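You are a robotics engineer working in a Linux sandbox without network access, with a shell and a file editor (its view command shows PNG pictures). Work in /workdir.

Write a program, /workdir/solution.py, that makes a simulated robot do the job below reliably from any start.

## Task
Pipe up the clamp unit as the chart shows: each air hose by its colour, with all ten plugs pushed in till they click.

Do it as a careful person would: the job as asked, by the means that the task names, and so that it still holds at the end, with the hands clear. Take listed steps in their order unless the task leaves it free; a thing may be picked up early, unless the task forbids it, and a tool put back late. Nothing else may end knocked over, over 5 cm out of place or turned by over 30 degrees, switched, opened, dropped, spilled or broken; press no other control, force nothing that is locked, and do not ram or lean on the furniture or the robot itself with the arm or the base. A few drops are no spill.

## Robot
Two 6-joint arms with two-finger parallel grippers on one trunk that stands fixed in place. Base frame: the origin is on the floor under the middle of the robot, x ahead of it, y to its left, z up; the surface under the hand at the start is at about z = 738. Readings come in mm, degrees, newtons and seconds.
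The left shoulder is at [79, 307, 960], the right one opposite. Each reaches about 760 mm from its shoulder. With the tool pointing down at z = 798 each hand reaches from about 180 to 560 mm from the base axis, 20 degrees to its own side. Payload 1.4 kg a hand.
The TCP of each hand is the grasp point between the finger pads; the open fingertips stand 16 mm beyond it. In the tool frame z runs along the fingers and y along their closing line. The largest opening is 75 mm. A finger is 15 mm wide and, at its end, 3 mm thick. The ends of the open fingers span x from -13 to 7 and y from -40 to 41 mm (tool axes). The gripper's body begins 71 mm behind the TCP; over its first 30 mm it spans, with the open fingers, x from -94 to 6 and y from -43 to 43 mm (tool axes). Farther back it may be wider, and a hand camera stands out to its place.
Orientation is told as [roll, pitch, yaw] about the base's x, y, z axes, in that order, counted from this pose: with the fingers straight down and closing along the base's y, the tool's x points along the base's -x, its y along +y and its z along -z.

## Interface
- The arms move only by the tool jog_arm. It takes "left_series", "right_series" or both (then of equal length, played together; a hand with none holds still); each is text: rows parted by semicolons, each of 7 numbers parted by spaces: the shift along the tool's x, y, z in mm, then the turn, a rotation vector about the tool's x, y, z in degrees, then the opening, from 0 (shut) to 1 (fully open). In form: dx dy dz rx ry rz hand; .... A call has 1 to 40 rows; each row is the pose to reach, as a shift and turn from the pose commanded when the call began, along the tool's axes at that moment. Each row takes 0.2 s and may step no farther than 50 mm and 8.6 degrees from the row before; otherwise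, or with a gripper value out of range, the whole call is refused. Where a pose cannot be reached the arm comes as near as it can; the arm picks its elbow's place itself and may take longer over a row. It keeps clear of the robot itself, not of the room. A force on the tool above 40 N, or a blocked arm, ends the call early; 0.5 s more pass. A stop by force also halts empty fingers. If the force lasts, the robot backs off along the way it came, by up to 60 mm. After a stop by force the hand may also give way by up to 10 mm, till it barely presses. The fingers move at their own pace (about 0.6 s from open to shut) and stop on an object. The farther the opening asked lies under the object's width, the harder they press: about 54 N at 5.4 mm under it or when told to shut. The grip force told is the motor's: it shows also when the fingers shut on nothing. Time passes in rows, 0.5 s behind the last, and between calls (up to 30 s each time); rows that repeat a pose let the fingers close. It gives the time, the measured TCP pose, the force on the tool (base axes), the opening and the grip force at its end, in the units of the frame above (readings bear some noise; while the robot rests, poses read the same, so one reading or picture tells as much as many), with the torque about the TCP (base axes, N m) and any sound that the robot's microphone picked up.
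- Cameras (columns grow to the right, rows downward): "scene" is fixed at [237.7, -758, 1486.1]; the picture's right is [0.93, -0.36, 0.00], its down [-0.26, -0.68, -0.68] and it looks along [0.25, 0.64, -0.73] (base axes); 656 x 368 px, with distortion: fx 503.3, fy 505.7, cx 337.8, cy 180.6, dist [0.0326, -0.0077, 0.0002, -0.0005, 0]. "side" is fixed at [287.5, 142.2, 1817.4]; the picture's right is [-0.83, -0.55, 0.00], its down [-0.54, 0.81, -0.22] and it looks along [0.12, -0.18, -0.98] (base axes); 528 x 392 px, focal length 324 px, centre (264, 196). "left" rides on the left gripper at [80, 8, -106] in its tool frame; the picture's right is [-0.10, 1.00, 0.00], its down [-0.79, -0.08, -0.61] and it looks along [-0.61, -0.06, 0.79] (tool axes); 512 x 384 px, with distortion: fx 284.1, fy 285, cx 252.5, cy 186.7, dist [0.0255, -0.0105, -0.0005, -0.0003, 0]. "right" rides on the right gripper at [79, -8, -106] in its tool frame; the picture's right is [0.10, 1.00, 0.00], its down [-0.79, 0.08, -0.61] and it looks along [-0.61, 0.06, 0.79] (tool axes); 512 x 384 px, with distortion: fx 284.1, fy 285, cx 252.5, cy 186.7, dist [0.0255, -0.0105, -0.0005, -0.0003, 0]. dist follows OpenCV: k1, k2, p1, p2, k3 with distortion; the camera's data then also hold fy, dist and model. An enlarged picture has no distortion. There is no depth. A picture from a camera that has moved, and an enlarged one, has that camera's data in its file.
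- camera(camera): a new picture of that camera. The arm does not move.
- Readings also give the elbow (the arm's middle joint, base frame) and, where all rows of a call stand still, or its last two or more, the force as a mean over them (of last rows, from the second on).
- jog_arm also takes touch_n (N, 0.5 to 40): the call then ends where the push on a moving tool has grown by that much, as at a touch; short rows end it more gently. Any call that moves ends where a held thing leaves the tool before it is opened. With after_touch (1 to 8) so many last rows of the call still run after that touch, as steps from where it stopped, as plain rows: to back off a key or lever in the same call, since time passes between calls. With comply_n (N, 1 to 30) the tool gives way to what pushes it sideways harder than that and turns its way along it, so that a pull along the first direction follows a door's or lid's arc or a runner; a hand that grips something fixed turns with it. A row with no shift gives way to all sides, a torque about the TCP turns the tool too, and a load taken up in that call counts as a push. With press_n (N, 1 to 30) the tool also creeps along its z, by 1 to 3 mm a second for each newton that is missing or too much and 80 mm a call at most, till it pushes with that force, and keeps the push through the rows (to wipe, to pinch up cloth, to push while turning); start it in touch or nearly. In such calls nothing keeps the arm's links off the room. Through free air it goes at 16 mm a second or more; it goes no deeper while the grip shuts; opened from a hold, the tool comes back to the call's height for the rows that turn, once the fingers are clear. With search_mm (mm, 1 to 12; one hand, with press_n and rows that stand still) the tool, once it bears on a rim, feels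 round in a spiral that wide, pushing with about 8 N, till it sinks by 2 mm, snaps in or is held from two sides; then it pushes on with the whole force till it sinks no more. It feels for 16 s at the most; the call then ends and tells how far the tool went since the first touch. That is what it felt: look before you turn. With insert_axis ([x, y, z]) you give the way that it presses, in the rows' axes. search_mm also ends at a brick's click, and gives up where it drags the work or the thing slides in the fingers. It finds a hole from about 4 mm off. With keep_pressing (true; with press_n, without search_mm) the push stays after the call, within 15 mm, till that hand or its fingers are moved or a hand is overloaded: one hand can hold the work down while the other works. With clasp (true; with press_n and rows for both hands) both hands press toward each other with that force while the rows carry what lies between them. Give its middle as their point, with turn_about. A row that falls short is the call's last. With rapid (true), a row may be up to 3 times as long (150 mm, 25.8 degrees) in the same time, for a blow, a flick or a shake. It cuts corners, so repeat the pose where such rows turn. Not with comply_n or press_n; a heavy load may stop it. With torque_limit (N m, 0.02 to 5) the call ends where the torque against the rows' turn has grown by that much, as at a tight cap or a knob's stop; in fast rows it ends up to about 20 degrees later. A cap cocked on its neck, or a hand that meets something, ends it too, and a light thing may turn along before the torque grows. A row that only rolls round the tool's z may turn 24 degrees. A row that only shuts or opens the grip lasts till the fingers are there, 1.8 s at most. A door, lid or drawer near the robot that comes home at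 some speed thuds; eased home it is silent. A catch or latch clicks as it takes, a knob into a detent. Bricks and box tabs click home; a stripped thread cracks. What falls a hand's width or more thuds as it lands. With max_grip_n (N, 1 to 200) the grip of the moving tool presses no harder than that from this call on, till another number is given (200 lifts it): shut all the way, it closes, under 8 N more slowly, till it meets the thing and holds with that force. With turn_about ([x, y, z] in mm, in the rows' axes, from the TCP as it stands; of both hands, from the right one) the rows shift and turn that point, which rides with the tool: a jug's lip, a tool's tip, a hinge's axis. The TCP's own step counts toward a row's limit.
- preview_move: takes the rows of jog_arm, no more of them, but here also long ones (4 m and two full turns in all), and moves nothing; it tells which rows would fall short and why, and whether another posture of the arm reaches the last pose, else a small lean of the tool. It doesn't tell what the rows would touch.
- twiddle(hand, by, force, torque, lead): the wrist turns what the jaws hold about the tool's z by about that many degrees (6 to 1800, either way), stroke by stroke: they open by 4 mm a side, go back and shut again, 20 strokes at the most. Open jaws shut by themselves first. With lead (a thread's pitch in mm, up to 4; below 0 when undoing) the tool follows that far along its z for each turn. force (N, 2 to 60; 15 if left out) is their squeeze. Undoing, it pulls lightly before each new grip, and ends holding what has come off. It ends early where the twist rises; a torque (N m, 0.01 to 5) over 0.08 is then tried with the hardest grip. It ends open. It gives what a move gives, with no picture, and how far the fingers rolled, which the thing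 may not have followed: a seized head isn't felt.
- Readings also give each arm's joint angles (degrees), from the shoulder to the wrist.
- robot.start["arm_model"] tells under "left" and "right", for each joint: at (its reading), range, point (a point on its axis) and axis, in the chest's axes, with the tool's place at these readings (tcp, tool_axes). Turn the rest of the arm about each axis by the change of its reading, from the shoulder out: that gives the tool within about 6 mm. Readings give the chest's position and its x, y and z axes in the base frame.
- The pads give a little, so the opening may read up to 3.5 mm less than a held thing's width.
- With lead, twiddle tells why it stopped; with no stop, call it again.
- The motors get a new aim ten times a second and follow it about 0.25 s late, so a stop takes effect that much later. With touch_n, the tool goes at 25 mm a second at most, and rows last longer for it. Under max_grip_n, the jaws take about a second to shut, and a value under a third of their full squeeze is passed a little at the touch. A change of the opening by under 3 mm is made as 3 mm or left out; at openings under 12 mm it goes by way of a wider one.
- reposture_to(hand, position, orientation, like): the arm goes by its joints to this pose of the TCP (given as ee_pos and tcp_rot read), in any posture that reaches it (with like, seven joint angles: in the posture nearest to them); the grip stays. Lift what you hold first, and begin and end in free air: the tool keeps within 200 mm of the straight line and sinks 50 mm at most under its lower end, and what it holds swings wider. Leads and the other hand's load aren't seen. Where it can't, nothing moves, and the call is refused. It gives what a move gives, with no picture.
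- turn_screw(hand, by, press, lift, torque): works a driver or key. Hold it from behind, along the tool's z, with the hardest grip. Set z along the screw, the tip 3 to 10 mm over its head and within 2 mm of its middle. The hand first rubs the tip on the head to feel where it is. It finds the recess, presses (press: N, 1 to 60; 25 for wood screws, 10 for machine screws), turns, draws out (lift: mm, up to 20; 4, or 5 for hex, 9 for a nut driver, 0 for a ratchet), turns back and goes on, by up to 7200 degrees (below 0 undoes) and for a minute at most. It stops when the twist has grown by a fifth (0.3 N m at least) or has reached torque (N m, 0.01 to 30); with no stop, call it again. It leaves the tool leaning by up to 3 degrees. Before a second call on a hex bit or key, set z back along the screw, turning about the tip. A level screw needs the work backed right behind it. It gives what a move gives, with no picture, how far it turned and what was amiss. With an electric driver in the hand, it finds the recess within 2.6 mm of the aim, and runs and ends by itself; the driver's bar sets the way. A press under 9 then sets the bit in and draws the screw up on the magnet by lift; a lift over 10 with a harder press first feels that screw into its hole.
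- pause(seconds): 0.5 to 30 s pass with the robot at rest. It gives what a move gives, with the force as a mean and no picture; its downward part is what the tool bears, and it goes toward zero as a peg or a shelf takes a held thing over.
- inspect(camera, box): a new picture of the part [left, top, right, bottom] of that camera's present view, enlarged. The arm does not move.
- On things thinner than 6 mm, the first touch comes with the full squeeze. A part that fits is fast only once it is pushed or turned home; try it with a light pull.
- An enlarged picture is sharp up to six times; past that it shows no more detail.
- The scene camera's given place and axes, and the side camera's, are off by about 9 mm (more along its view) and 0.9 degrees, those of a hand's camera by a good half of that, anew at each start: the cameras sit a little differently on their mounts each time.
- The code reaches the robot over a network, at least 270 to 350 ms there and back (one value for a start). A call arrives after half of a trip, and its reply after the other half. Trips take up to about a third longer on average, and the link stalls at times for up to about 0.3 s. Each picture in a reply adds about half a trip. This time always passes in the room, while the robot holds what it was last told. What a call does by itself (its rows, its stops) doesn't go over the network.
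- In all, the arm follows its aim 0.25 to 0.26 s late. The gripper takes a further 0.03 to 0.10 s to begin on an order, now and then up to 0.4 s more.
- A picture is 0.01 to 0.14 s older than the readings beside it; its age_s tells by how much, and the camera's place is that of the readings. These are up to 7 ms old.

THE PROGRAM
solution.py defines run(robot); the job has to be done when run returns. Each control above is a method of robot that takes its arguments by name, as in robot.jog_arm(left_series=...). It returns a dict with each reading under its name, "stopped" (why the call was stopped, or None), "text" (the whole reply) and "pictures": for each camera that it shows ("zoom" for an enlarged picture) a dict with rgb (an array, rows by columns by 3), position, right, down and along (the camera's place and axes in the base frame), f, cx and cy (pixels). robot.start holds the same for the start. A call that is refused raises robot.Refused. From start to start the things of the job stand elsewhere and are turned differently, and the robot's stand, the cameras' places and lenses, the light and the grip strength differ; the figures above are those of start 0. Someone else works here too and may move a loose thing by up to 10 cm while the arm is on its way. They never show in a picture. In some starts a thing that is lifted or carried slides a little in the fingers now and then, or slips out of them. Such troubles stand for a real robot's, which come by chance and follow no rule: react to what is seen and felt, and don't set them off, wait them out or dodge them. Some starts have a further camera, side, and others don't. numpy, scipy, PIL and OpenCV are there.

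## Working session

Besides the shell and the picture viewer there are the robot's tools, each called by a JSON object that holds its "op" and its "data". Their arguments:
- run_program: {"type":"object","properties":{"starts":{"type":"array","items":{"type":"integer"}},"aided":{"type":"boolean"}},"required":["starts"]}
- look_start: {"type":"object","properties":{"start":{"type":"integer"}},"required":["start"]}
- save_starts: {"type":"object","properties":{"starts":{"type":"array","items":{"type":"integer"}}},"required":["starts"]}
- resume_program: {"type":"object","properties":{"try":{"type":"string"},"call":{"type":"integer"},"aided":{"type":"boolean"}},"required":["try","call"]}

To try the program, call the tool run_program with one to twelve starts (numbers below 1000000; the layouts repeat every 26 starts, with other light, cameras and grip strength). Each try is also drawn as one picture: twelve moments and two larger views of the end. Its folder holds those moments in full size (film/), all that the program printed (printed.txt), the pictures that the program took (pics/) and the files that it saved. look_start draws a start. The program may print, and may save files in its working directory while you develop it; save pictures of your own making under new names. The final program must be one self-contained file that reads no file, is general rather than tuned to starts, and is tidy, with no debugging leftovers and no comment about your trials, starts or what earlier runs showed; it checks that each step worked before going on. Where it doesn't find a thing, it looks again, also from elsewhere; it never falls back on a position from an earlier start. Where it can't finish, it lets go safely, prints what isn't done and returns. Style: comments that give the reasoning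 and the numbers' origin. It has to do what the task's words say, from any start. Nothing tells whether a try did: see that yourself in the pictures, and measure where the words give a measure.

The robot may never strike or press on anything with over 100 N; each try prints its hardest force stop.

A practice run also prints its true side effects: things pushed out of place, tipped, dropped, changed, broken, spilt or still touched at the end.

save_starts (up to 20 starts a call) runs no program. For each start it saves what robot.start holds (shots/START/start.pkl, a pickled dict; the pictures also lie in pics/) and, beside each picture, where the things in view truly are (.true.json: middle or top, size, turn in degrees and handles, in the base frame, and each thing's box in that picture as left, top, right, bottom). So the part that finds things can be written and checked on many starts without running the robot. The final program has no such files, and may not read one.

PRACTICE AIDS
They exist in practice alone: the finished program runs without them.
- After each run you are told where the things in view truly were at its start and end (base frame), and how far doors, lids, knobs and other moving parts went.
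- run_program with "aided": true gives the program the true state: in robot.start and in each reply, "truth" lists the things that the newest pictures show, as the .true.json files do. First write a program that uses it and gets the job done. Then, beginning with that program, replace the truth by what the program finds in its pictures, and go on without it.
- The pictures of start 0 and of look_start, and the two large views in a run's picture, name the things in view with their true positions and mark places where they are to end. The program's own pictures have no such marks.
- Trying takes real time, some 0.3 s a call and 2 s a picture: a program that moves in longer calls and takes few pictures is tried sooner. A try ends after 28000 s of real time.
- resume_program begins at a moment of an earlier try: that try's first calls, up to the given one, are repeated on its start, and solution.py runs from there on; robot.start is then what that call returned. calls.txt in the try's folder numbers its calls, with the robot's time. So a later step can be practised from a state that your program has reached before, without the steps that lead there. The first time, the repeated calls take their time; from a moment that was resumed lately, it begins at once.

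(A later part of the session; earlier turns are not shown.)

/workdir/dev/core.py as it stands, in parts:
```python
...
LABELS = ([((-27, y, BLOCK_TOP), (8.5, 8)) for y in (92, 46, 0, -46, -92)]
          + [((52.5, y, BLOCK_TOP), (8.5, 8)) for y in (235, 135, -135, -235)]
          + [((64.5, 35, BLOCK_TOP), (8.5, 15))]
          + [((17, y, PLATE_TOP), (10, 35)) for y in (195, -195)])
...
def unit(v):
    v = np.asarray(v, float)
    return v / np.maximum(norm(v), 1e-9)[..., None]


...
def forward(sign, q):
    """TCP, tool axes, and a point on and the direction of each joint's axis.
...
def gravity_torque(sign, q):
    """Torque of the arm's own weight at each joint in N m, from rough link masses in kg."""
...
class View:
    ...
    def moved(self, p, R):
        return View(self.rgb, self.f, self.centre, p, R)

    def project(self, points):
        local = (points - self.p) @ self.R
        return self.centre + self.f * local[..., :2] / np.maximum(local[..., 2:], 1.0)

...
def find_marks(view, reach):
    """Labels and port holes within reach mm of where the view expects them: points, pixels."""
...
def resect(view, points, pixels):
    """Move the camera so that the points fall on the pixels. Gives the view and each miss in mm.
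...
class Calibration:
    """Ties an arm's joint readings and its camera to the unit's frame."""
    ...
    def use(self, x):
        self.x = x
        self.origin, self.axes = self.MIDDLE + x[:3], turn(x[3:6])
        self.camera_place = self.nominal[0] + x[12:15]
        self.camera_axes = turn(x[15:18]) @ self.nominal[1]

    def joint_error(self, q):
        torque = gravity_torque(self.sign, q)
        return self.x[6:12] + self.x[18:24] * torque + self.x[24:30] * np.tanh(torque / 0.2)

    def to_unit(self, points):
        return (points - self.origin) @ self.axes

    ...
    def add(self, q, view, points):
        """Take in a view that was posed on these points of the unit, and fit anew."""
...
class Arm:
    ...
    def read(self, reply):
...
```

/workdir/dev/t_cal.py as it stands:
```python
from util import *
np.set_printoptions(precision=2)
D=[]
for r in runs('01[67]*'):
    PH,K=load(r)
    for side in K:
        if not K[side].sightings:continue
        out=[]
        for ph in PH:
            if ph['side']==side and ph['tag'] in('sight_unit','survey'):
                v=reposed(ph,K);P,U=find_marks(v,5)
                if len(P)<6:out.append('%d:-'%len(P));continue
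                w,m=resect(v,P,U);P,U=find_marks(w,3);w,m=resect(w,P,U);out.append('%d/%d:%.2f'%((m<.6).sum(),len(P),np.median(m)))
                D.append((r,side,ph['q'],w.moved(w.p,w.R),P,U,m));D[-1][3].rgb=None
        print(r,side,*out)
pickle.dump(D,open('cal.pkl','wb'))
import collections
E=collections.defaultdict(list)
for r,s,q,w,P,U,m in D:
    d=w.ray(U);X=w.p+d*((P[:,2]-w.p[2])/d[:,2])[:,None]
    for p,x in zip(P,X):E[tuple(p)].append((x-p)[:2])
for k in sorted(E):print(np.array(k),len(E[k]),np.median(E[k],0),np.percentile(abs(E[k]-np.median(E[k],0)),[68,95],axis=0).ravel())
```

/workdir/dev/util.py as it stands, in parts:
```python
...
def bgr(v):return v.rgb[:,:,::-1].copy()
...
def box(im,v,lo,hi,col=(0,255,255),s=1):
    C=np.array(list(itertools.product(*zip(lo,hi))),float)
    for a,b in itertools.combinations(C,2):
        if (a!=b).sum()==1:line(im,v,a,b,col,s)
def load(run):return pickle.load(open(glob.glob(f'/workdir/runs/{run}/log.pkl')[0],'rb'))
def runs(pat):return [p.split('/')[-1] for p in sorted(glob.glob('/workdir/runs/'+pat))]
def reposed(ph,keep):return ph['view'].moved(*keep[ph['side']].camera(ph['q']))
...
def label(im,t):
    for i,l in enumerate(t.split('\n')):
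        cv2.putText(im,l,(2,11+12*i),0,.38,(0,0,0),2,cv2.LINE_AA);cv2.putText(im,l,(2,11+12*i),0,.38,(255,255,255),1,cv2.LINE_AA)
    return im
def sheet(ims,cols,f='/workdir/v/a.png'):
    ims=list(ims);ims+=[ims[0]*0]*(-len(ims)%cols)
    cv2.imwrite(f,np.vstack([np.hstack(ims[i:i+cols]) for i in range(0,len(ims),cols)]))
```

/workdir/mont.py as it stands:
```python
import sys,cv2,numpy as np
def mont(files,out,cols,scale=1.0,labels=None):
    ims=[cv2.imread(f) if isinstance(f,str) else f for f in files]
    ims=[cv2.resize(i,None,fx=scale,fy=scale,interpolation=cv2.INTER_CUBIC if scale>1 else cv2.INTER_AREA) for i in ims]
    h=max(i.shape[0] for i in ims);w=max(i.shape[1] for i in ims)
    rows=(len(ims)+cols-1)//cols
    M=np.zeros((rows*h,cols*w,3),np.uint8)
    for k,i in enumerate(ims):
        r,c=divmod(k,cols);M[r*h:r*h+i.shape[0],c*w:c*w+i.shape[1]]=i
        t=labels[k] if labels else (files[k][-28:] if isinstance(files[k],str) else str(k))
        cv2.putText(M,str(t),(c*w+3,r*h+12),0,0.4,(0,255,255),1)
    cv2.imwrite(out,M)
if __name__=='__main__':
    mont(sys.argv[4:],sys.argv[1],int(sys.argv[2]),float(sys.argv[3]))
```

View /workdir/v/a.png

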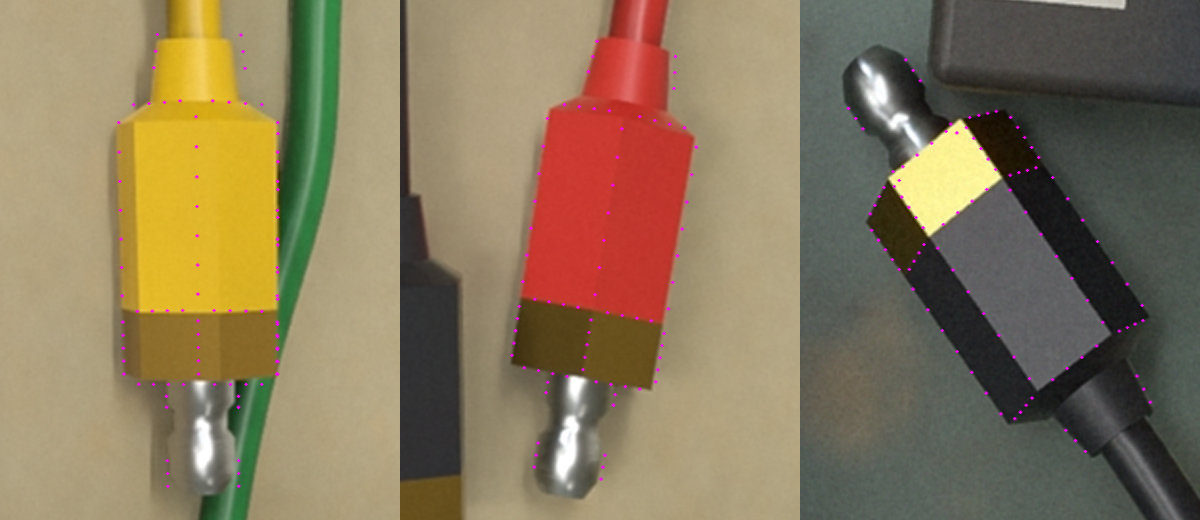

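```bash
cd /workdir/dev; python3 t_cal.py | head -16; python3 -c "
from util import *
np.set_printoptions(precision=2)
for r in runs('01[67]*'):
  PH,K=load(r)
  for s in K:
    if K[s].sightings:print(r[4:],s[0],len(K[s].sightings),K[s].x[:24])
"
```

```text
016_start0 left 12/12:0.07 13/13:0.09 12/13:0.25 10/10:0.04 11/11:0.04 12/12:0.03 8/8:0.03 8/8:0.13 9/9:0.14 6/6:0.05 1:-
016_start0 right 9/9:0.09 6/6:0.04 10/10:0.07 11/11:0.08 10/10:0.06 5:- 10/10:0.02 9/9:0.19 11/11:0.12 11/11:0.05 1:-
017_start28 left 7/7:0.03 8/8:0.05 12/12:0.06 17/18:0.13 8/8:0.09 8/8:0.11 12/12:0.07 17/17:0.06 11/11:0.06 18/18:0.06 0:-
017_start28 right 11/11:0.06 5:- 13/13:0.11 17/18:0.11 8/8:0.09 7/7:0.08 9/9:0.07 15/16:0.14 13/15:0.25 15/16:0.11 0:-
017_start33 right 14/14:0.14 8/8:0.10 12/12:0.17 15/15:0.17 13/13:0.07 15/15:0.06 12/12:0.08 6/6:0.15 11/12:0.22 5:- 10/10:0.09
017_start36 right 8/10:0.41 3:- 5:- 4:- 3:- 8/8:0.07 10/10:0.04 15/16:0.18 13/14:0.16 19/19:0.08 1:-
017_start39 right 8/8:0.05 16/16:0.04 13/13:0.08 7/9:0.26 8/8:0.07 9/9:0.09 13/13:0.13 8/8:0.07 6/6:0.13 11/11:0.08 6/6:0.17
017_start40 left 19/19:0.09 15/15:0.06 11/13:0.24 7/7:0.08 15/15:0.08 15/15:0.08 16/16:0.10 10/10:0.16 12/13:0.17 8/8:0.06 1:-
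017_start40 right 8/8:0.08 11/11:0.08 15/15:0.08 15/15:0.10 16/16:0.09 14/14:0.11 0:- 0:- 12/12:0.08 0:- 0:-
017_start43 left 7/7:0.13 10/10:0.11 10/12:0.18 11/11:0.08 12/12:0.07 15/15:0.10 8/8:0.14 9/9:0.07 7/7:0.13 14/14:0.11 1:-
017_start43 right 5:- 11/11:0.10 3:- 5:- 6/6:0.04 3:- 8/8:0.25 9/9:0.08 16/17:0.15 16/16:0.16 0:-
017_start47 left 16/16:0.08 6/6:0.03 10/11:0.10 9/9:0.04 7/7:0.05 13/13:0.09 13/13:0.04 17/17:0.09 9/9:0.06 2:- 3:-
017_start47 right 8/8:0.07 5:- 8/8:0.06 13/13:0.06 6/6:0.14 10/10:0.04 7/7:0.06 14/15:0.17 9/9:0.10 16/16:0.04 1:-
017_start50 left 11/11:0.09 9/9:0.06 7/8:0.17 3:- 6/6:0.02 12/12:0.07 12/12:0.09 9/9:0.16 14/14:0.09 14/14:0.05 0:-
017_start50 right 10/10:0.11 14/14:0.08 16/16:0.09 13/13:0.12 9/9:0.09 8/8:0.12 10/10:0.06 13/13:0.06 15/15:0.08 6/6:0.06 1:-
[-27.  -92.   25.1] 50 [0. 0.] [0.1  0.05 0.16 0.19]
start0 l 11 [  49.16 -158.32   -7.84    0.06    0.88   -3.03   -0.07    1.02    0.28    1.25   -0.73    2.      2.87   -4.39    2.62    0.21   -0.43    0.01    0.      0.01   -0.08   -0.71   -0.27   -0.04]
start0 r 9 [  69.17 -151.65   -4.43    0.17    0.41   -3.05    0.1    -0.83    0.07   -2.9     0.57    0.98    3.04   -4.33    1.29   -0.32   -0.46    0.08   -0.      0.08    0.07    0.21    0.47    0.15]
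start28 l 11 [-132.28   20.27    0.41   -0.16    0.79   -4.49   -0.06   -0.19   -0.12    2.36   -1.43   -0.08    2.48    3.14   -4.33   -0.2     0.42   -0.04   -0.      0.06    0.02    0.14    0.03    0.06]
start28 r 10 [-113.05   19.97   -2.06   -0.11    1.07   -4.     -0.04   -0.1    -0.38   -1.59    0.7    -2.32    9.8    -4.43   -3.69   -0.19    0.01   -0.     -0.      0.07    0.      0.04   -0.35    0.04]
start33 r 8 [  60.88 -241.66    2.67   -0.57    1.09  -40.26    0.35    0.98    0.06   -1.11    1.17   -1.14    3.21   -1.2     4.39    0.28   -0.34   -0.01    0.      0.01    0.08    0.1     0.14   -0.02]
start36 r 7 [ -70.35 -139.16   -4.89   -0.26    1.64  -14.54    0.03   -0.04    0.34   -0.56    0.46   -1.71   -2.87   -3.75    6.65    0.16   -0.06    0.01    0.      0.09    0.06   -0.24    0.63    0.33]
start39 r 10 [   6.   -222.08    1.08   -0.65    0.5   -13.38    0.2    -0.51    0.14    4.      1.22   -0.55    5.84   -3.33   -4.73    0.34   -0.51    0.03    0.      0.06    0.1     0.08    0.56   -0.12]
start40 l 10 [106.84 133.6    4.31  -0.25   0.79   5.6    0.15  -0.43  -0.43  -0.23  -1.72  -0.64  -4.53  -3.2   -2.98   0.14   0.62   0.06  -0.     0.07   0.09  -0.22   0.19   0.1 ]
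start40 r 8 [118.3  136.47   0.68  -0.46   0.74   6.27  -0.08   0.34  -1.15  -2.27   1.33  -1.99   2.37  -4.5   -5.21   0.5    0.28   0.01   0.     0.08   0.11  -0.01   1.48   0.09]
start43 l 9 [-48.23  13.62  -1.96  -0.07   0.92  -8.29  -0.07   0.2    0.09  -0.54   1.3    0.59  -4.4   -0.24   3.65   0.25  -0.47  -0.02  -0.     0.04  -0.02   0.32  -0.11   0.03]
start43 r 6 [-50.25   7.66   2.28  -0.04   0.7   -8.57   0.04  -0.36  -0.45   0.03  -0.    -3.28  -3.41  -2.19  -3.54  -0.3   -0.54  -0.04  -0.     0.06   0.01  -0.23  -0.28  -0.05]
start47 l 9 [  9.21 -98.47 -11.07  -0.04   0.5    1.32  -0.02   0.86  -0.27  -2.09   0.24   0.65   2.91  -2.56 -10.39   0.11   0.13   0.02  -0.    -0.05   0.18  -0.36   0.48  -0.29]
start47 r 9 [  7.4  -98.69  -4.17   0.14   0.34   1.26   0.03  -0.86  -0.31   0.07  -0.2   -1.16  -2.85   1.01   6.84   0.15  -0.66  -0.04   0.     0.07   0.01  -0.07  -0.8   -0.1 ]
start50 l 9 [ 57.59 -10.59 -11.58  -0.16   0.56  -1.19   0.02   0.14   0.72  -1.41   0.65  -2.32   1.32  -1.87   2.3    0.29  -0.08   0.08  -0.     0.01  -0.14  -1.2    0.67  -0.1 ]
start50 r 10 [ 33.14 -11.08 -11.44  -0.47   1.34  -1.19  -0.1   -0.02  -0.56   3.02  -1.56   0.33  -0.79  -2.36   2.68   0.1    0.13   0.04  -0.     0.05   0.27  -0.39   0.66  -0.  ]
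```

```bash
cd /workdir/dev; cat ../runs/017_start40/printed.txt | cut -c1-250; python3 -c "
from util import *
PH,K=load('017_start40');ims=[]
for i,ph in enumerate(PH):
    if ph['side']=='right' and ph['tag'] in('sight_unit','survey','search_unit'):
        v=reposed(ph,K);im=bgr(v)
        for c,h in LABELS:box(im,v,np.subtract(c,[*h,0]),np.add(c,[*h,0.01]))
        ims.append(label(cv2.resize(im,(340,255)),'%d %s'%(i,ph['q'].round())))
sheet(ims[-12:],4)"
```

```text
left 10 [106.8 133.6   4.3  -0.3   0.8   5.6   0.2  -0.4  -0.4  -0.2  -1.7  -0.6  -4.5  -3.2  -3.    0.1   0.6   0.1] [-0.0, 0.07, 0.09, -0.22, 0.19, 0.1, -0.0, -0.0, -0.0, 0.17, -0.21, 0.12] 53.6
right 8 [118.3 136.5   0.7  -0.5   0.7   6.3  -0.1   0.3  -1.2  -2.3   1.3  -2.    2.4  -4.5  -5.2   0.5   0.3   0. ] [0.0, 0.08, 0.11, -0.01, 1.48, 0.09, 0.0, 0.0, -0.0, 0.54, -0.49, 0.11] 125.6
cpu 5 real 124
```

View /workdir/v/a.png

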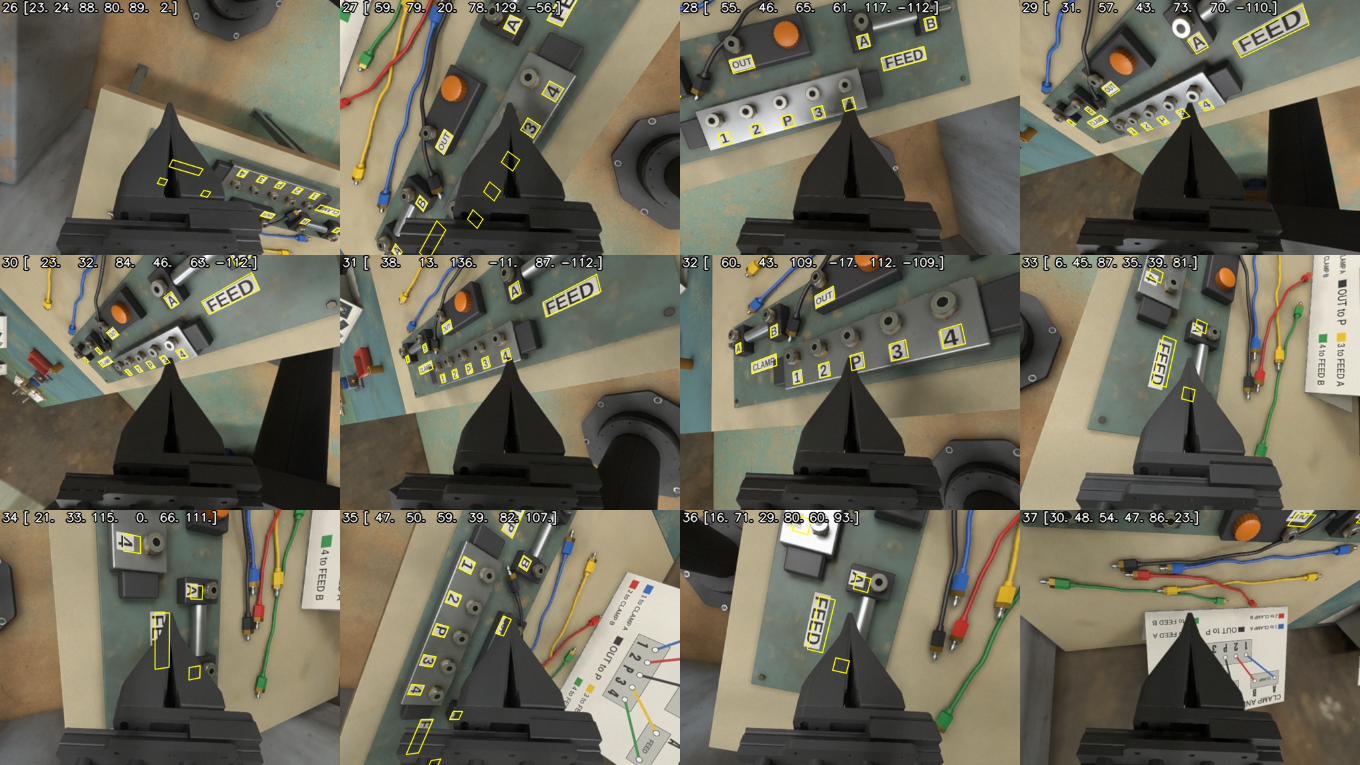

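```bash
cd /workdir/dev; cat > t_cal.py <<'E'
from util import *
D=[]
for r in sum([runs(a) for a in sys.argv[1:]],[]):
    PH,K=load(r)
    for side in ('left','right'):
        if side not in K or not K[side].sightings:continue
        out=[]
        for ph in PH:
            if ph['side']==side and ph['tag'] in('sight_unit','survey','search_unit'):
                w=reposed(ph,K)
                for reach in (14,4,2):
                    P,U=find_marks(w,reach)
                    if len(P)<4:break
                    w,m=resect(w,P,U)
                else:
                    if (m<.6).sum()>=4:w.rgb=None;D.append((r,side,ph['q'],w,P[m<.6],U[m<.6],K[side]));out.append('%d/%d'%((m<.6).sum(),len(P)));continue
                out.append('-')
        print(r,side,*out)
pickle.dump(D,open('cal.pkl','wb'))
E
python3 t_cal.py '01[67]*'; cat > t_em.py <<'E'
from util import *
import collections
D=pickle.load(open('cal.pkl','rb'));G=collections.defaultdict(list)
for d in D:G[d[0],d[1]].append(d)
names=['bx','by','bz','tx','ty','yaw']+['z%d'%i for i in range(1,7)]+['cx','cy','cz','crx','cry','crz']+['g%d'%i for i in range(1,7)]+['p%d'%i for i in range(1,7)]+['k%d'%i for i in range(1,7)]+['f','asp','u0','v0','k1','Lu','Lf','Lw']+['s%d'%i for i in range(1,7)]+['c%d'%i for i in range(1,7)]
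S=np.r_[Calibration.SPREAD,[.3]*6,.5,.2,2,2,.5,1,1,1,[.2]*12];S[19:21]=.1
def res(x,d,dq=0):
    r,side,q,w,P,U,m=d;m.use(x[:30]);a=np.radians(q)
    qq=q+m.joint_error(q)+x[30:36]*np.radians(q-[20,40,80,40,90,0])+dq+x[44:50]*np.sin(2*a)+x[50:56]*np.cos(2*a)
    p,R,pts,_=forward(m.sign,qq);p=p+x[41:44]@unit(np.diff(pts[1:5],axis=0));p,R=m.to_unit(p),m.axes.T@R
    v=w.moved(p+R@m.camera_place,R@m.camera_axes);u=v.project(P)-v.centre
    u=u*(1+x[36]/100+x[40]/100*(u**2).sum(1,keepdims=True)/v.f**2)*[1,1+x[37]/100]+x[38:40]
    return (u+v.centre-U).ravel()
L=[]
for k,ds in G.items():
    x=np.r_[ds[0][6].x,np.zeros(len(S)-30)]
    for it in range(3):
        rows=[]
        for d in ds:
            r=res(x,d);J=np.array([res(x+e*1e-3,d)-r for e in np.eye(len(x))]).T/1e-3;Q=np.array([res(x,d,e*1e-3)-r for e in np.eye(6)]).T/1e-3
            rows.append((J,J@x-r,Q))
        H=np.diag(1/S**2);b=0
        for J,y,Q in rows:W=np.linalg.inv(.15**2*np.eye(len(y))+.1**2*Q@Q.T);H=H+J.T@W@J;b=b+J.T@W@y
        x=np.linalg.solve(H,b)
    L.append(rows)
def em(off=(),n=150,show=True):
    mu=np.zeros(len(S));V=S**2;vq=np.full(6,.01);vp=.02
    for o in off:V[[i for i,a in enumerate(names) if a==o or a[:-1]==o and a[-1].isdigit() and i!=40]]=1e-10
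    for it in range(n):
        X=[];C=[];Eq=[];Ep=[];N=0;ll=0
        for rows in L:
            n0=len(S);nv=len(rows);A=np.vstack([np.c_[J,np.zeros((len(y),6*i)),Q,np.zeros((len(y),6*(nv-1-i)))] for i,(J,y,Q) in enumerate(rows)]);y=np.concatenate([r[1] for r in rows])-A[:,:n0]@mu
            v=np.r_[V,np.tile(vq,nv)];As=A*np.sqrt(v);H=As.T@As/vp+np.eye(len(v));Ci=np.linalg.inv(H);z=Ci@As.T@y/vp;e=y-As@z
            ll-=.5*(e@e/vp+z@z+np.linalg.slogdet(H)[1]+len(y)*np.log(vp));m=z*np.sqrt(v);g=1-np.diag(Ci)
            X.append(m[:n0]);C.append(g[:n0]);Eq.append(((m[n0:].reshape(-1,6)**2).sum(0),g[n0:].reshape(-1,6).sum(0)));Ep.append(e@e);N+=len(y)-g.sum()
            rowsH=(np.eye(len(v))-Ci)[:n0,:n0]/np.sqrt(np.outer(V,V));X[-1]=(m[:n0],rowsH)
        Hm=sum(h for _,h in X);X=np.array([m for m,_ in X]);free=[i for i,a in enumerate(names) if a in('g2','g3','g4','g5','g6','p4','p5','p6','p2','p3') and V[i]>1e-9]
        mu[free]+=np.linalg.solve(Hm[np.ix_(free,free)]+np.eye(len(free))*1,(X/V).sum(0)[free]-mu[free])
        on=V>1e-9;on[[0,1,2,5]]=False;V=np.where(on,np.maximum((X**2).sum(0)/np.maximum(np.sum(C,0),1e-9),1e-6),V);Eq=np.sum(Eq,0);vq=np.maximum(Eq[0]/Eq[1],1e-6);vp=sum(Ep)/N
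    print('off',off,'ll %.1f'%ll,'px %.3f'%vp**.5,'play',np.round(vq**.5,3).tolist())
    if show:print(' '.join('%s %.2f~%.2f;'%(a,m,v**.5) for a,m,v in zip(names,mu,V) if v>1e-4 or abs(m)>.01))
    return X+mu
em(n=30);em(('k','s','c','Lu','Lf','Lw'),n=30);em(('k','s','c','Lu','Lf','Lw','tx','ty'),n=30)
E
time python3 t_em.py
```

```text
016_start0 left 11/11 12/12 13/13 12/13 10/10 11/11 12/12 8/8 8/8 9/9 8/8 -
016_start0 right 15/15 9/9 6/6 10/10 11/11 10/10 5/5 10/10 9/9 11/11 11/11 -
017_start28 left 15/15 7/7 8/8 12/12 17/18 8/8 8/9 12/12 17/17 11/11 18/18 -
017_start28 right 12/12 11/11 5/5 13/13 17/18 8/8 7/7 9/9 15/16 13/15 15/16 -
017_start33 right 11/11 14/14 8/8 12/12 15/15 13/13 15/15 12/12 6/6 11/12 5/5 10/10
017_start36 right 14/14 8/10 - 7/7 - - 8/8 10/10 15/16 13/14 19/19 -
017_start39 right 11/11 8/8 16/16 13/13 7/9 8/8 9/9 13/13 8/8 6/6 11/11 6/6
017_start40 left 7/7 20/20 19/19 15/15 12/12 7/7 15/15 15/15 16/16 10/10 12/12 8/8 -
017_start40 right 14/14 9/9 11/11 15/15 15/15 16/16 14/14 4/4 5/5 12/12 4/4 -
017_start43 left 17/17 7/7 10/10 10/12 11/11 12/12 15/15 8/8 9/9 7/7 14/14 -
017_start43 right 16/16 6/6 11/11 - 5/5 6/6 - 8/8 9/9 16/17 16/16 -
017_start47 left 16/16 16/16 - 10/11 9/9 7/7 13/13 13/13 17/17 9/9 8/8 -
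017_start47 right 20/20 8/8 6/6 8/8 13/13 6/6 10/10 7/7 14/14 9/9 16/16 -
017_start50 left 16/16 11/11 9/9 7/8 - 6/6 12/12 12/12 9/9 14/14 14/14 -
017_start50 right 15/16 10/10 14/14 16/16 13/13 9/9 8/8 10/10 13/13 15/15 6/6 -
off () ll 3148.3 px 0.109 play [0.194, 0.087, 0.097, 0.248, 0.296, 0.184]
bx 0.00~300.00; by 0.00~300.00; bz 0.00~15.00; tx 0.00~0.23; ty 0.00~0.97; yaw 0.00~30.00; z2 0.00~0.19; z3 0.00~0.22; z4 0.00~1.97; z5 0.00~1.05; z6 0.00~1.59; cx 0.00~4.06; cy 0.00~2.96; cz 0.00~4.79; crx 0.00~0.20; cry 0.00~0.36; g2 0.03~0.00; g3 0.02~0.00; g4 0.12~0.00; g5 0.08~0.00; g6 0.02~0.00; p2 0.38~0.01; p3 0.04~0.00; p4 0.23~0.00; p5 0.07~0.00; p6 0.11~0.00; k1 0.00~0.03; k3 0.00~0.07; k4 0.00~0.36; k6 0.00~0.07; f 0.00~0.05; asp 0.00~0.07; u0 0.00~0.34; v0 0.00~0.24; k1 0.00~0.02; Lu 0.00~0.63; Lf 0.00~0.41; Lw 0.00~1.23; s1 0.00~0.07; s6 0.00~0.05; c2 0.00~0.01; c3 0.00~0.01;
off ('k', 's', 'c', 'Lu', 'Lf', 'Lw') ll 3126.8 px 0.110 play [0.192, 0.091, 0.122, 0.284, 0.303, 0.211]
bx 0.00~300.00; by 0.00~300.00; bz 0.00~15.00; tx 0.00~0.25; ty 0.00~1.00; yaw 0.00~30.00; z2 0.00~0.18; z3 0.00~0.22; z4 0.00~1.95; z5 0.00~1.05; z6 0.00~1.57; cx 0.00~4.09; cy 0.00~2.94; cz 0.00~4.93; crx 0.00~0.20; cry 0.00~0.37; g2 0.03~0.00; g3 0.03~0.00; g4 -0.17~0.06; g5 0.22~0.00; g6 -0.02~0.54; p2 0.34~0.05; p3 0.04~0.00; p4 0.30~0.00; p5 0.04~0.00; p6 -0.12~0.26; f 0.00~0.05; asp 0.00~0.06; u0 0.00~0.32; v0 0.00~0.25; k1 0.00~0.04;
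off ('k', 's', 'c', 'Lu', 'Lf', 'Lw', 'tx', 'ty') ll 2970.2 px 0.107 play [0.237, 0.219, 0.192, 0.323, 0.44, 0.333]
bx 0.00~300.00; by 0.00~300.00; bz 0.00~15.00; yaw 0.00~30.00; z1 0.00~19.11; z2 0.00~0.12; z3 0.00~0.21; z4 0.00~1.96; z5 0.00~1.06; z6 0.00~1.60; cx 0.00~4.07; cy 0.00~2.95; cz 0.00~4.94; crx 0.00~0.17; cry 0.00~0.37; g2 0.05~0.00; g3 0.03~0.00; g4 -0.28~0.06; g5 -0.52~0.00; g6 -0.13~0.10; p2 -0.58~0.00; p4 0.32~0.00; p5 -0.04~0.16; p6 -0.61~0.04; f 0.00~0.09; asp 0.00~0.06; u0 0.00~0.32; v0 0.00~0.17; k1 0.00~0.03;
real	0m9.220s
user	0m10.448s
sys	0m0.100s
```

```bash
cd /workdir/dev; sed -i '$d' t_em.py; cat >> t_em.py <<'E'
X=em(('k','s','c','Lu','Lf','Lw'),n=30)
np.set_printoptions(precision=2)
for k,x in zip(G,X):print(k,x[:12],x[12:15])
E
python3 t_em.py; python3 - <<'E'
from util import *
for r in runs('01[67]*'):
    PH,K=load(r)
    print(r,np.median([x['centre'][2] for p in PH if p['truth'] for x in p['truth'] if 'plug' in x['name']])-7.8-738)
E
```

```text
off ('k', 's', 'c', 'Lu', 'Lf', 'Lw') ll 3126.8 px 0.110 play [0.192, 0.091, 0.122, 0.284, 0.303, 0.211]
bx 0.00~300.00; by 0.00~300.00; bz 0.00~15.00; tx 0.00~0.25; ty 0.00~1.00; yaw 0.00~30.00; z2 0.00~0.18; z3 0.00~0.22; z4 0.00~1.95; z5 0.00~1.05; z6 0.00~1.57; cx 0.00~4.09; cy 0.00~2.94; cz 0.00~4.93; crx 0.00~0.20; cry 0.00~0.37; g2 0.03~0.00; g3 0.03~0.00; g4 -0.17~0.06; g5 0.22~0.00; g6 -0.02~0.54; p2 0.34~0.05; p3 0.04~0.00; p4 0.30~0.00; p5 0.04~0.00; p6 -0.12~0.26; f 0.00~0.05; asp 0.00~0.06; u0 0.00~0.32; v0 0.00~0.25; k1 0.00~0.04;
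('016_start0', 'left') [  47.48 -156.49   -4.45    0.15    0.84   -3.09   -0.     -0.09    0.      1.41   -0.64    1.97] [ 3.15 -4.52  0.12]
('016_start0', 'right') [  69.18 -153.11   -7.78    0.02    0.8    -3.08    0.     -0.01   -0.05   -3.14    0.54    1.04] [ 4.11 -4.14  0.66]
('017_start28', 'left') [-131.98   20.64   -1.05   -0.1     0.73   -4.35   -0.     -0.1     0.18    1.72   -1.32    0.16] [ 2.51  3.27 -5.31]
('017_start28', 'right') [-113.1    20.35   -3.95   -0.08    1.06   -4.07   -0.     -0.03   -0.13   -2.27    0.74   -2.19] [ 9.96 -4.07 -4.22]
('017_start33', 'right') [  61.99 -243.38    6.11   -0.4     0.97  -40.85    0.      0.07   -0.09   -0.58    1.13   -1.02] [ 3.04 -0.78  3.95]
('017_start36', 'right') [ -68.85 -138.7    -5.47   -0.16    1.58  -14.68   -0.      0.19    0.36   -0.9     0.33   -1.72] [-2.49 -3.64  6.43]
('017_start39', 'right') [   7.46 -222.48   -0.92   -0.54    0.7   -13.88    0.     -0.21    0.06    4.05    1.24   -0.24] [ 6.04 -3.79 -3.18]
('017_start40', 'left') [104.66 136.7    2.39  -0.05   1.22   5.8    0.     0.04  -0.13  -0.43  -1.68  -0.6 ] [-3.22 -2.71 -5.73]
('017_start40', 'right') [118.65 135.74  -0.55  -0.42   0.79   6.09  -0.     0.05  -0.04  -2.8    1.71  -1.62] [ 2.37 -3.16 -1.93]
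('017_start43', 'left') [-48.71  12.95  -4.1   -0.03   1.02  -8.36  -0.     0.17  -0.3   -0.6    1.31   0.68] [-4.39 -0.24  4.37]
('017_start43', 'right') [-51.55   7.47  -3.35  -0.14   1.12  -8.73  -0.    -0.     0.09  -0.95  -0.23  -3.2 ] [-3.59 -1.99 -3.57]
('017_start47', 'left') [  6.75 -97.57 -11.63   0.23   0.99   1.29  -0.    -0.11   0.11  -1.39   0.06   0.65] [  3.15  -2.65 -10.51]
('017_start47', 'right') [  6.1  -99.76  -9.06  -0.09   0.75   1.35  -0.    -0.1   -0.34  -0.53  -0.15  -1.36] [-2.03  1.57  6.2 ]
('017_start50', 'left') [ 56.16  -9.33 -13.17   0.12   0.81  -1.42  -0.    -0.14  -0.07  -1.38   0.54  -2.66] [ 1.68 -1.27  1.19]
('017_start50', 'right') [ 35.99  -7.46 -14.19  -0.13   1.11  -1.14  -0.     0.18   0.34   2.42  -1.66   0.42] [-0.8  -1.62  5.25]
016_start0 0.20000000000004547
017_start28 -0.7999999999999545
017_start33 11.700000000000045
017_start36 0.20000000000004547
017_start39 0.20000000000004547
017_start40 7.2000000000000455
017_start43 -0.7999999999999545
017_start47 -5.7999999999999545
017_start50 -7.7999999999999545
```

```bash
cd /workdir/dev; python3 - <<'E'
s=open('t_em.py').read()
s=s.replace("for d in D:G[d[0],d[1]].append(d)","""for d in D:G[d[0],d[1]].append(d)
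DIR={}
for r,side in G:
    last=PARKED
    for ph in load(r)[0]:
        if ph['side']==side and abs(ph['q']-last).max()>1:DIR[tuple(ph['q'])]=np.tanh((ph['q']-last)/3);last=ph['q']""")
s=s.replace("x[44:50]*np.sin(2*a)+x[50:56]*np.cos(2*a)","x[44:50]*DIR[tuple(q)]+x[50:56]*np.tanh(gravity_torque(m.sign,q)/.03)")
s=s.replace("if a in('g2',","if (a[0] in 'sc' and a[-1].isdigit() or a in('ty','g2',").replace("'p2','p3') and","'p2','p3')) and")
s=s[:s.index("X=em((")]+"em(('k','Lu','Lf','Lw'),n=30);em(('k','c','Lu','Lf','Lw'),n=30);em(('k','c','g','Lu','Lf','Lw','f','asp','u0','v0'),n=30)"
open('t_em2.py','w').write(s)
E
python3 t_em2.py
```

```text
off ('k', 'Lu', 'Lf', 'Lw') ll 3271.4 px 0.112 play [0.151, 0.06, 0.101, 0.167, 0.238, 0.183]
bx 0.00~300.00; by 0.00~300.00; bz 0.00~15.00; tx 0.00~0.26; ty 0.97~0.20; yaw 0.00~30.00; z2 0.00~0.13; z3 0.00~0.22; z4 0.00~1.95; z5 0.00~1.05; z6 0.00~1.57; cx 0.00~4.14; cy 0.00~2.96; cz 0.00~4.93; crx 0.00~0.21; cry 0.00~0.36; g2 0.04~0.00; g3 0.02~0.00; g4 0.05~0.00; g5 0.38~0.00; g6 -0.04~0.29; p2 0.47~0.03; p3 0.04~0.00; p4 0.28~0.00; p5 0.04~0.02; p6 -0.18~0.14; f 0.00~0.07; asp 0.00~0.06; u0 0.00~0.34; v0 0.00~0.25; k1 0.00~0.04; s1 -0.10~0.06; s2 -0.07~0.01; s3 -0.01~0.01; s4 0.24~0.06; s5 0.15~0.05; s6 0.12~0.00; c2 -0.19~0.01; c3 0.04~0.02; c4 0.02~0.00; c5 0.04~0.00; c6 0.04~0.04;
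off ('k', 'c', 'Lu', 'Lf', 'Lw') ll 3270.8 px 0.112 play [0.15, 0.061, 0.1, 0.168, 0.238, 0.183]
bx 0.00~300.00; by 0.00~300.00; bz 0.00~15.00; tx 0.00~0.26; ty 0.97~0.20; yaw 0.00~30.00; z2 0.00~0.13; z3 0.00~0.22; z4 0.00~1.95; z5 0.00~1.04; z6 0.00~1.57; cx 0.00~4.15; cy 0.00~2.95; cz 0.00~4.94; crx 0.00~0.21; cry 0.00~0.36; g2 0.04~0.00; g3 0.02~0.00; g4 0.05~0.00; g5 0.33~0.00; g6 -0.01~0.47; p2 0.30~0.04; p3 0.08~0.00; p4 0.29~0.00; p5 0.11~0.02; p6 -0.01~0.23; f 0.00~0.07; asp 0.00~0.05; u0 0.00~0.33; v0 0.00~0.25; k1 0.00~0.04; s1 -0.10~0.06; s2 -0.07~0.01; s3 -0.01~0.01; s4 0.24~0.06; s5 0.15~0.05; s6 0.12~0.00;
off ('k', 'c', 'g', 'Lu', 'Lf', 'Lw', 'f', 'asp', 'u0', 'v0') ll 3204.1 px 0.113 play [0.153, 0.109, 0.122, 0.178, 0.249, 0.187]
bx 0.00~300.00; by 0.00~300.00; bz 0.00~15.00; tx 0.00~0.23; ty 0.96~0.20; yaw 0.00~30.00; z2 0.00~0.11; z3 0.00~0.22; z4 0.00~1.97; z5 0.00~1.04; z6 0.00~1.57; cx 0.00~4.19; cy 0.00~2.98; cz 0.00~4.94; crx 0.00~0.21; cry 0.00~0.35; p2 0.70~0.01; p3 0.20~0.00; p4 0.31~0.00; p5 0.23~0.02; p6 -0.04~0.21; k1 0.00~0.04; s1 -0.11~0.06; s2 -0.01~0.00; s3 -0.02~0.00; s4 0.25~0.06; s5 0.15~0.05; s6 0.12~0.00;
```

```bash
cd /workdir; cut -c1-220 runs/013_start0/printed.txt | tail -n 24; python3 mont.py v/a.png 5 0.5 runs/013_start0/pics/*zoom.png
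```

```text
left_ee_pos: [297.1, 402.5, 963.4]
left_tcp_rot: [0.3, 1.3, 0.9]
left_wrist_force: [0.4, 0.0, -0.7]
left_ft_torque: [-0.02, 0.0, 0.01]
left_grip_width: 75.0
left_grip_force: 0.1
left_joint angles: [-19.8, 7.1, 0.0, 101.0, 73.0, 90.7, -18.9]
left_elbow: [110.0, 317.9, 1222.1]
right_ee_pos: [457.4, -291.6, 770.7]
right_tcp_rot: [1.4, -50.5, 0.2]
right_wrist_force: [3.2, 0.2, 20.5]
right_ft_torque: [0.0, -0.68, -0.01]
right_grip_width: 17.1
right_grip_force: 53.7
right_joint angles: [0.7, 28.6, 0.0, 143.3, -42.4, 89.0, 0.3]
right_elbow: [207.1, -298.0, 1191.9]
right hand out of reach, approached as far as the arm can: row 1 (row 1: the arm would meet the robot's body; short by 15.0 mm and 3.0 degrees)
right joints allow a turn about the tool's z of: [120.0, -130.0]
chest position: [-0.1, 0.3, 960.2]
chest axes: [[1.0, 0.0, 0.0003], [0.0, 1.0, -0.0002], [-0.0003, 0.0002, 1.0]]
 77.5 cmd [ 457.5 -291.8  770.9] err [46.6  0.6 91.2] dq [  0.   -7.4   1.9 -14.8   0.   -0.1] F [ 1.  -1.  -2.2] w 17.1 54.1 {'heard': 'pop'}
 79.0 cmd [ 457.5 -291.8  770.9] err [49.7  1.  97. ] dq [  0.1  -7.5   1.8 -16.2   0.1  -0. ] F [ 0.9 -0.3 -2.1] w 30.0 0.0 {'heard': 'thud'}
  G [ 522.  -279.5  878.9] [-0.   0.1  0. ]
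TRUTH [([551.0, 1.0, 746.0], 92, -93.0), ([537.0, -329.0, 749.0], 99, -83.0)]
```

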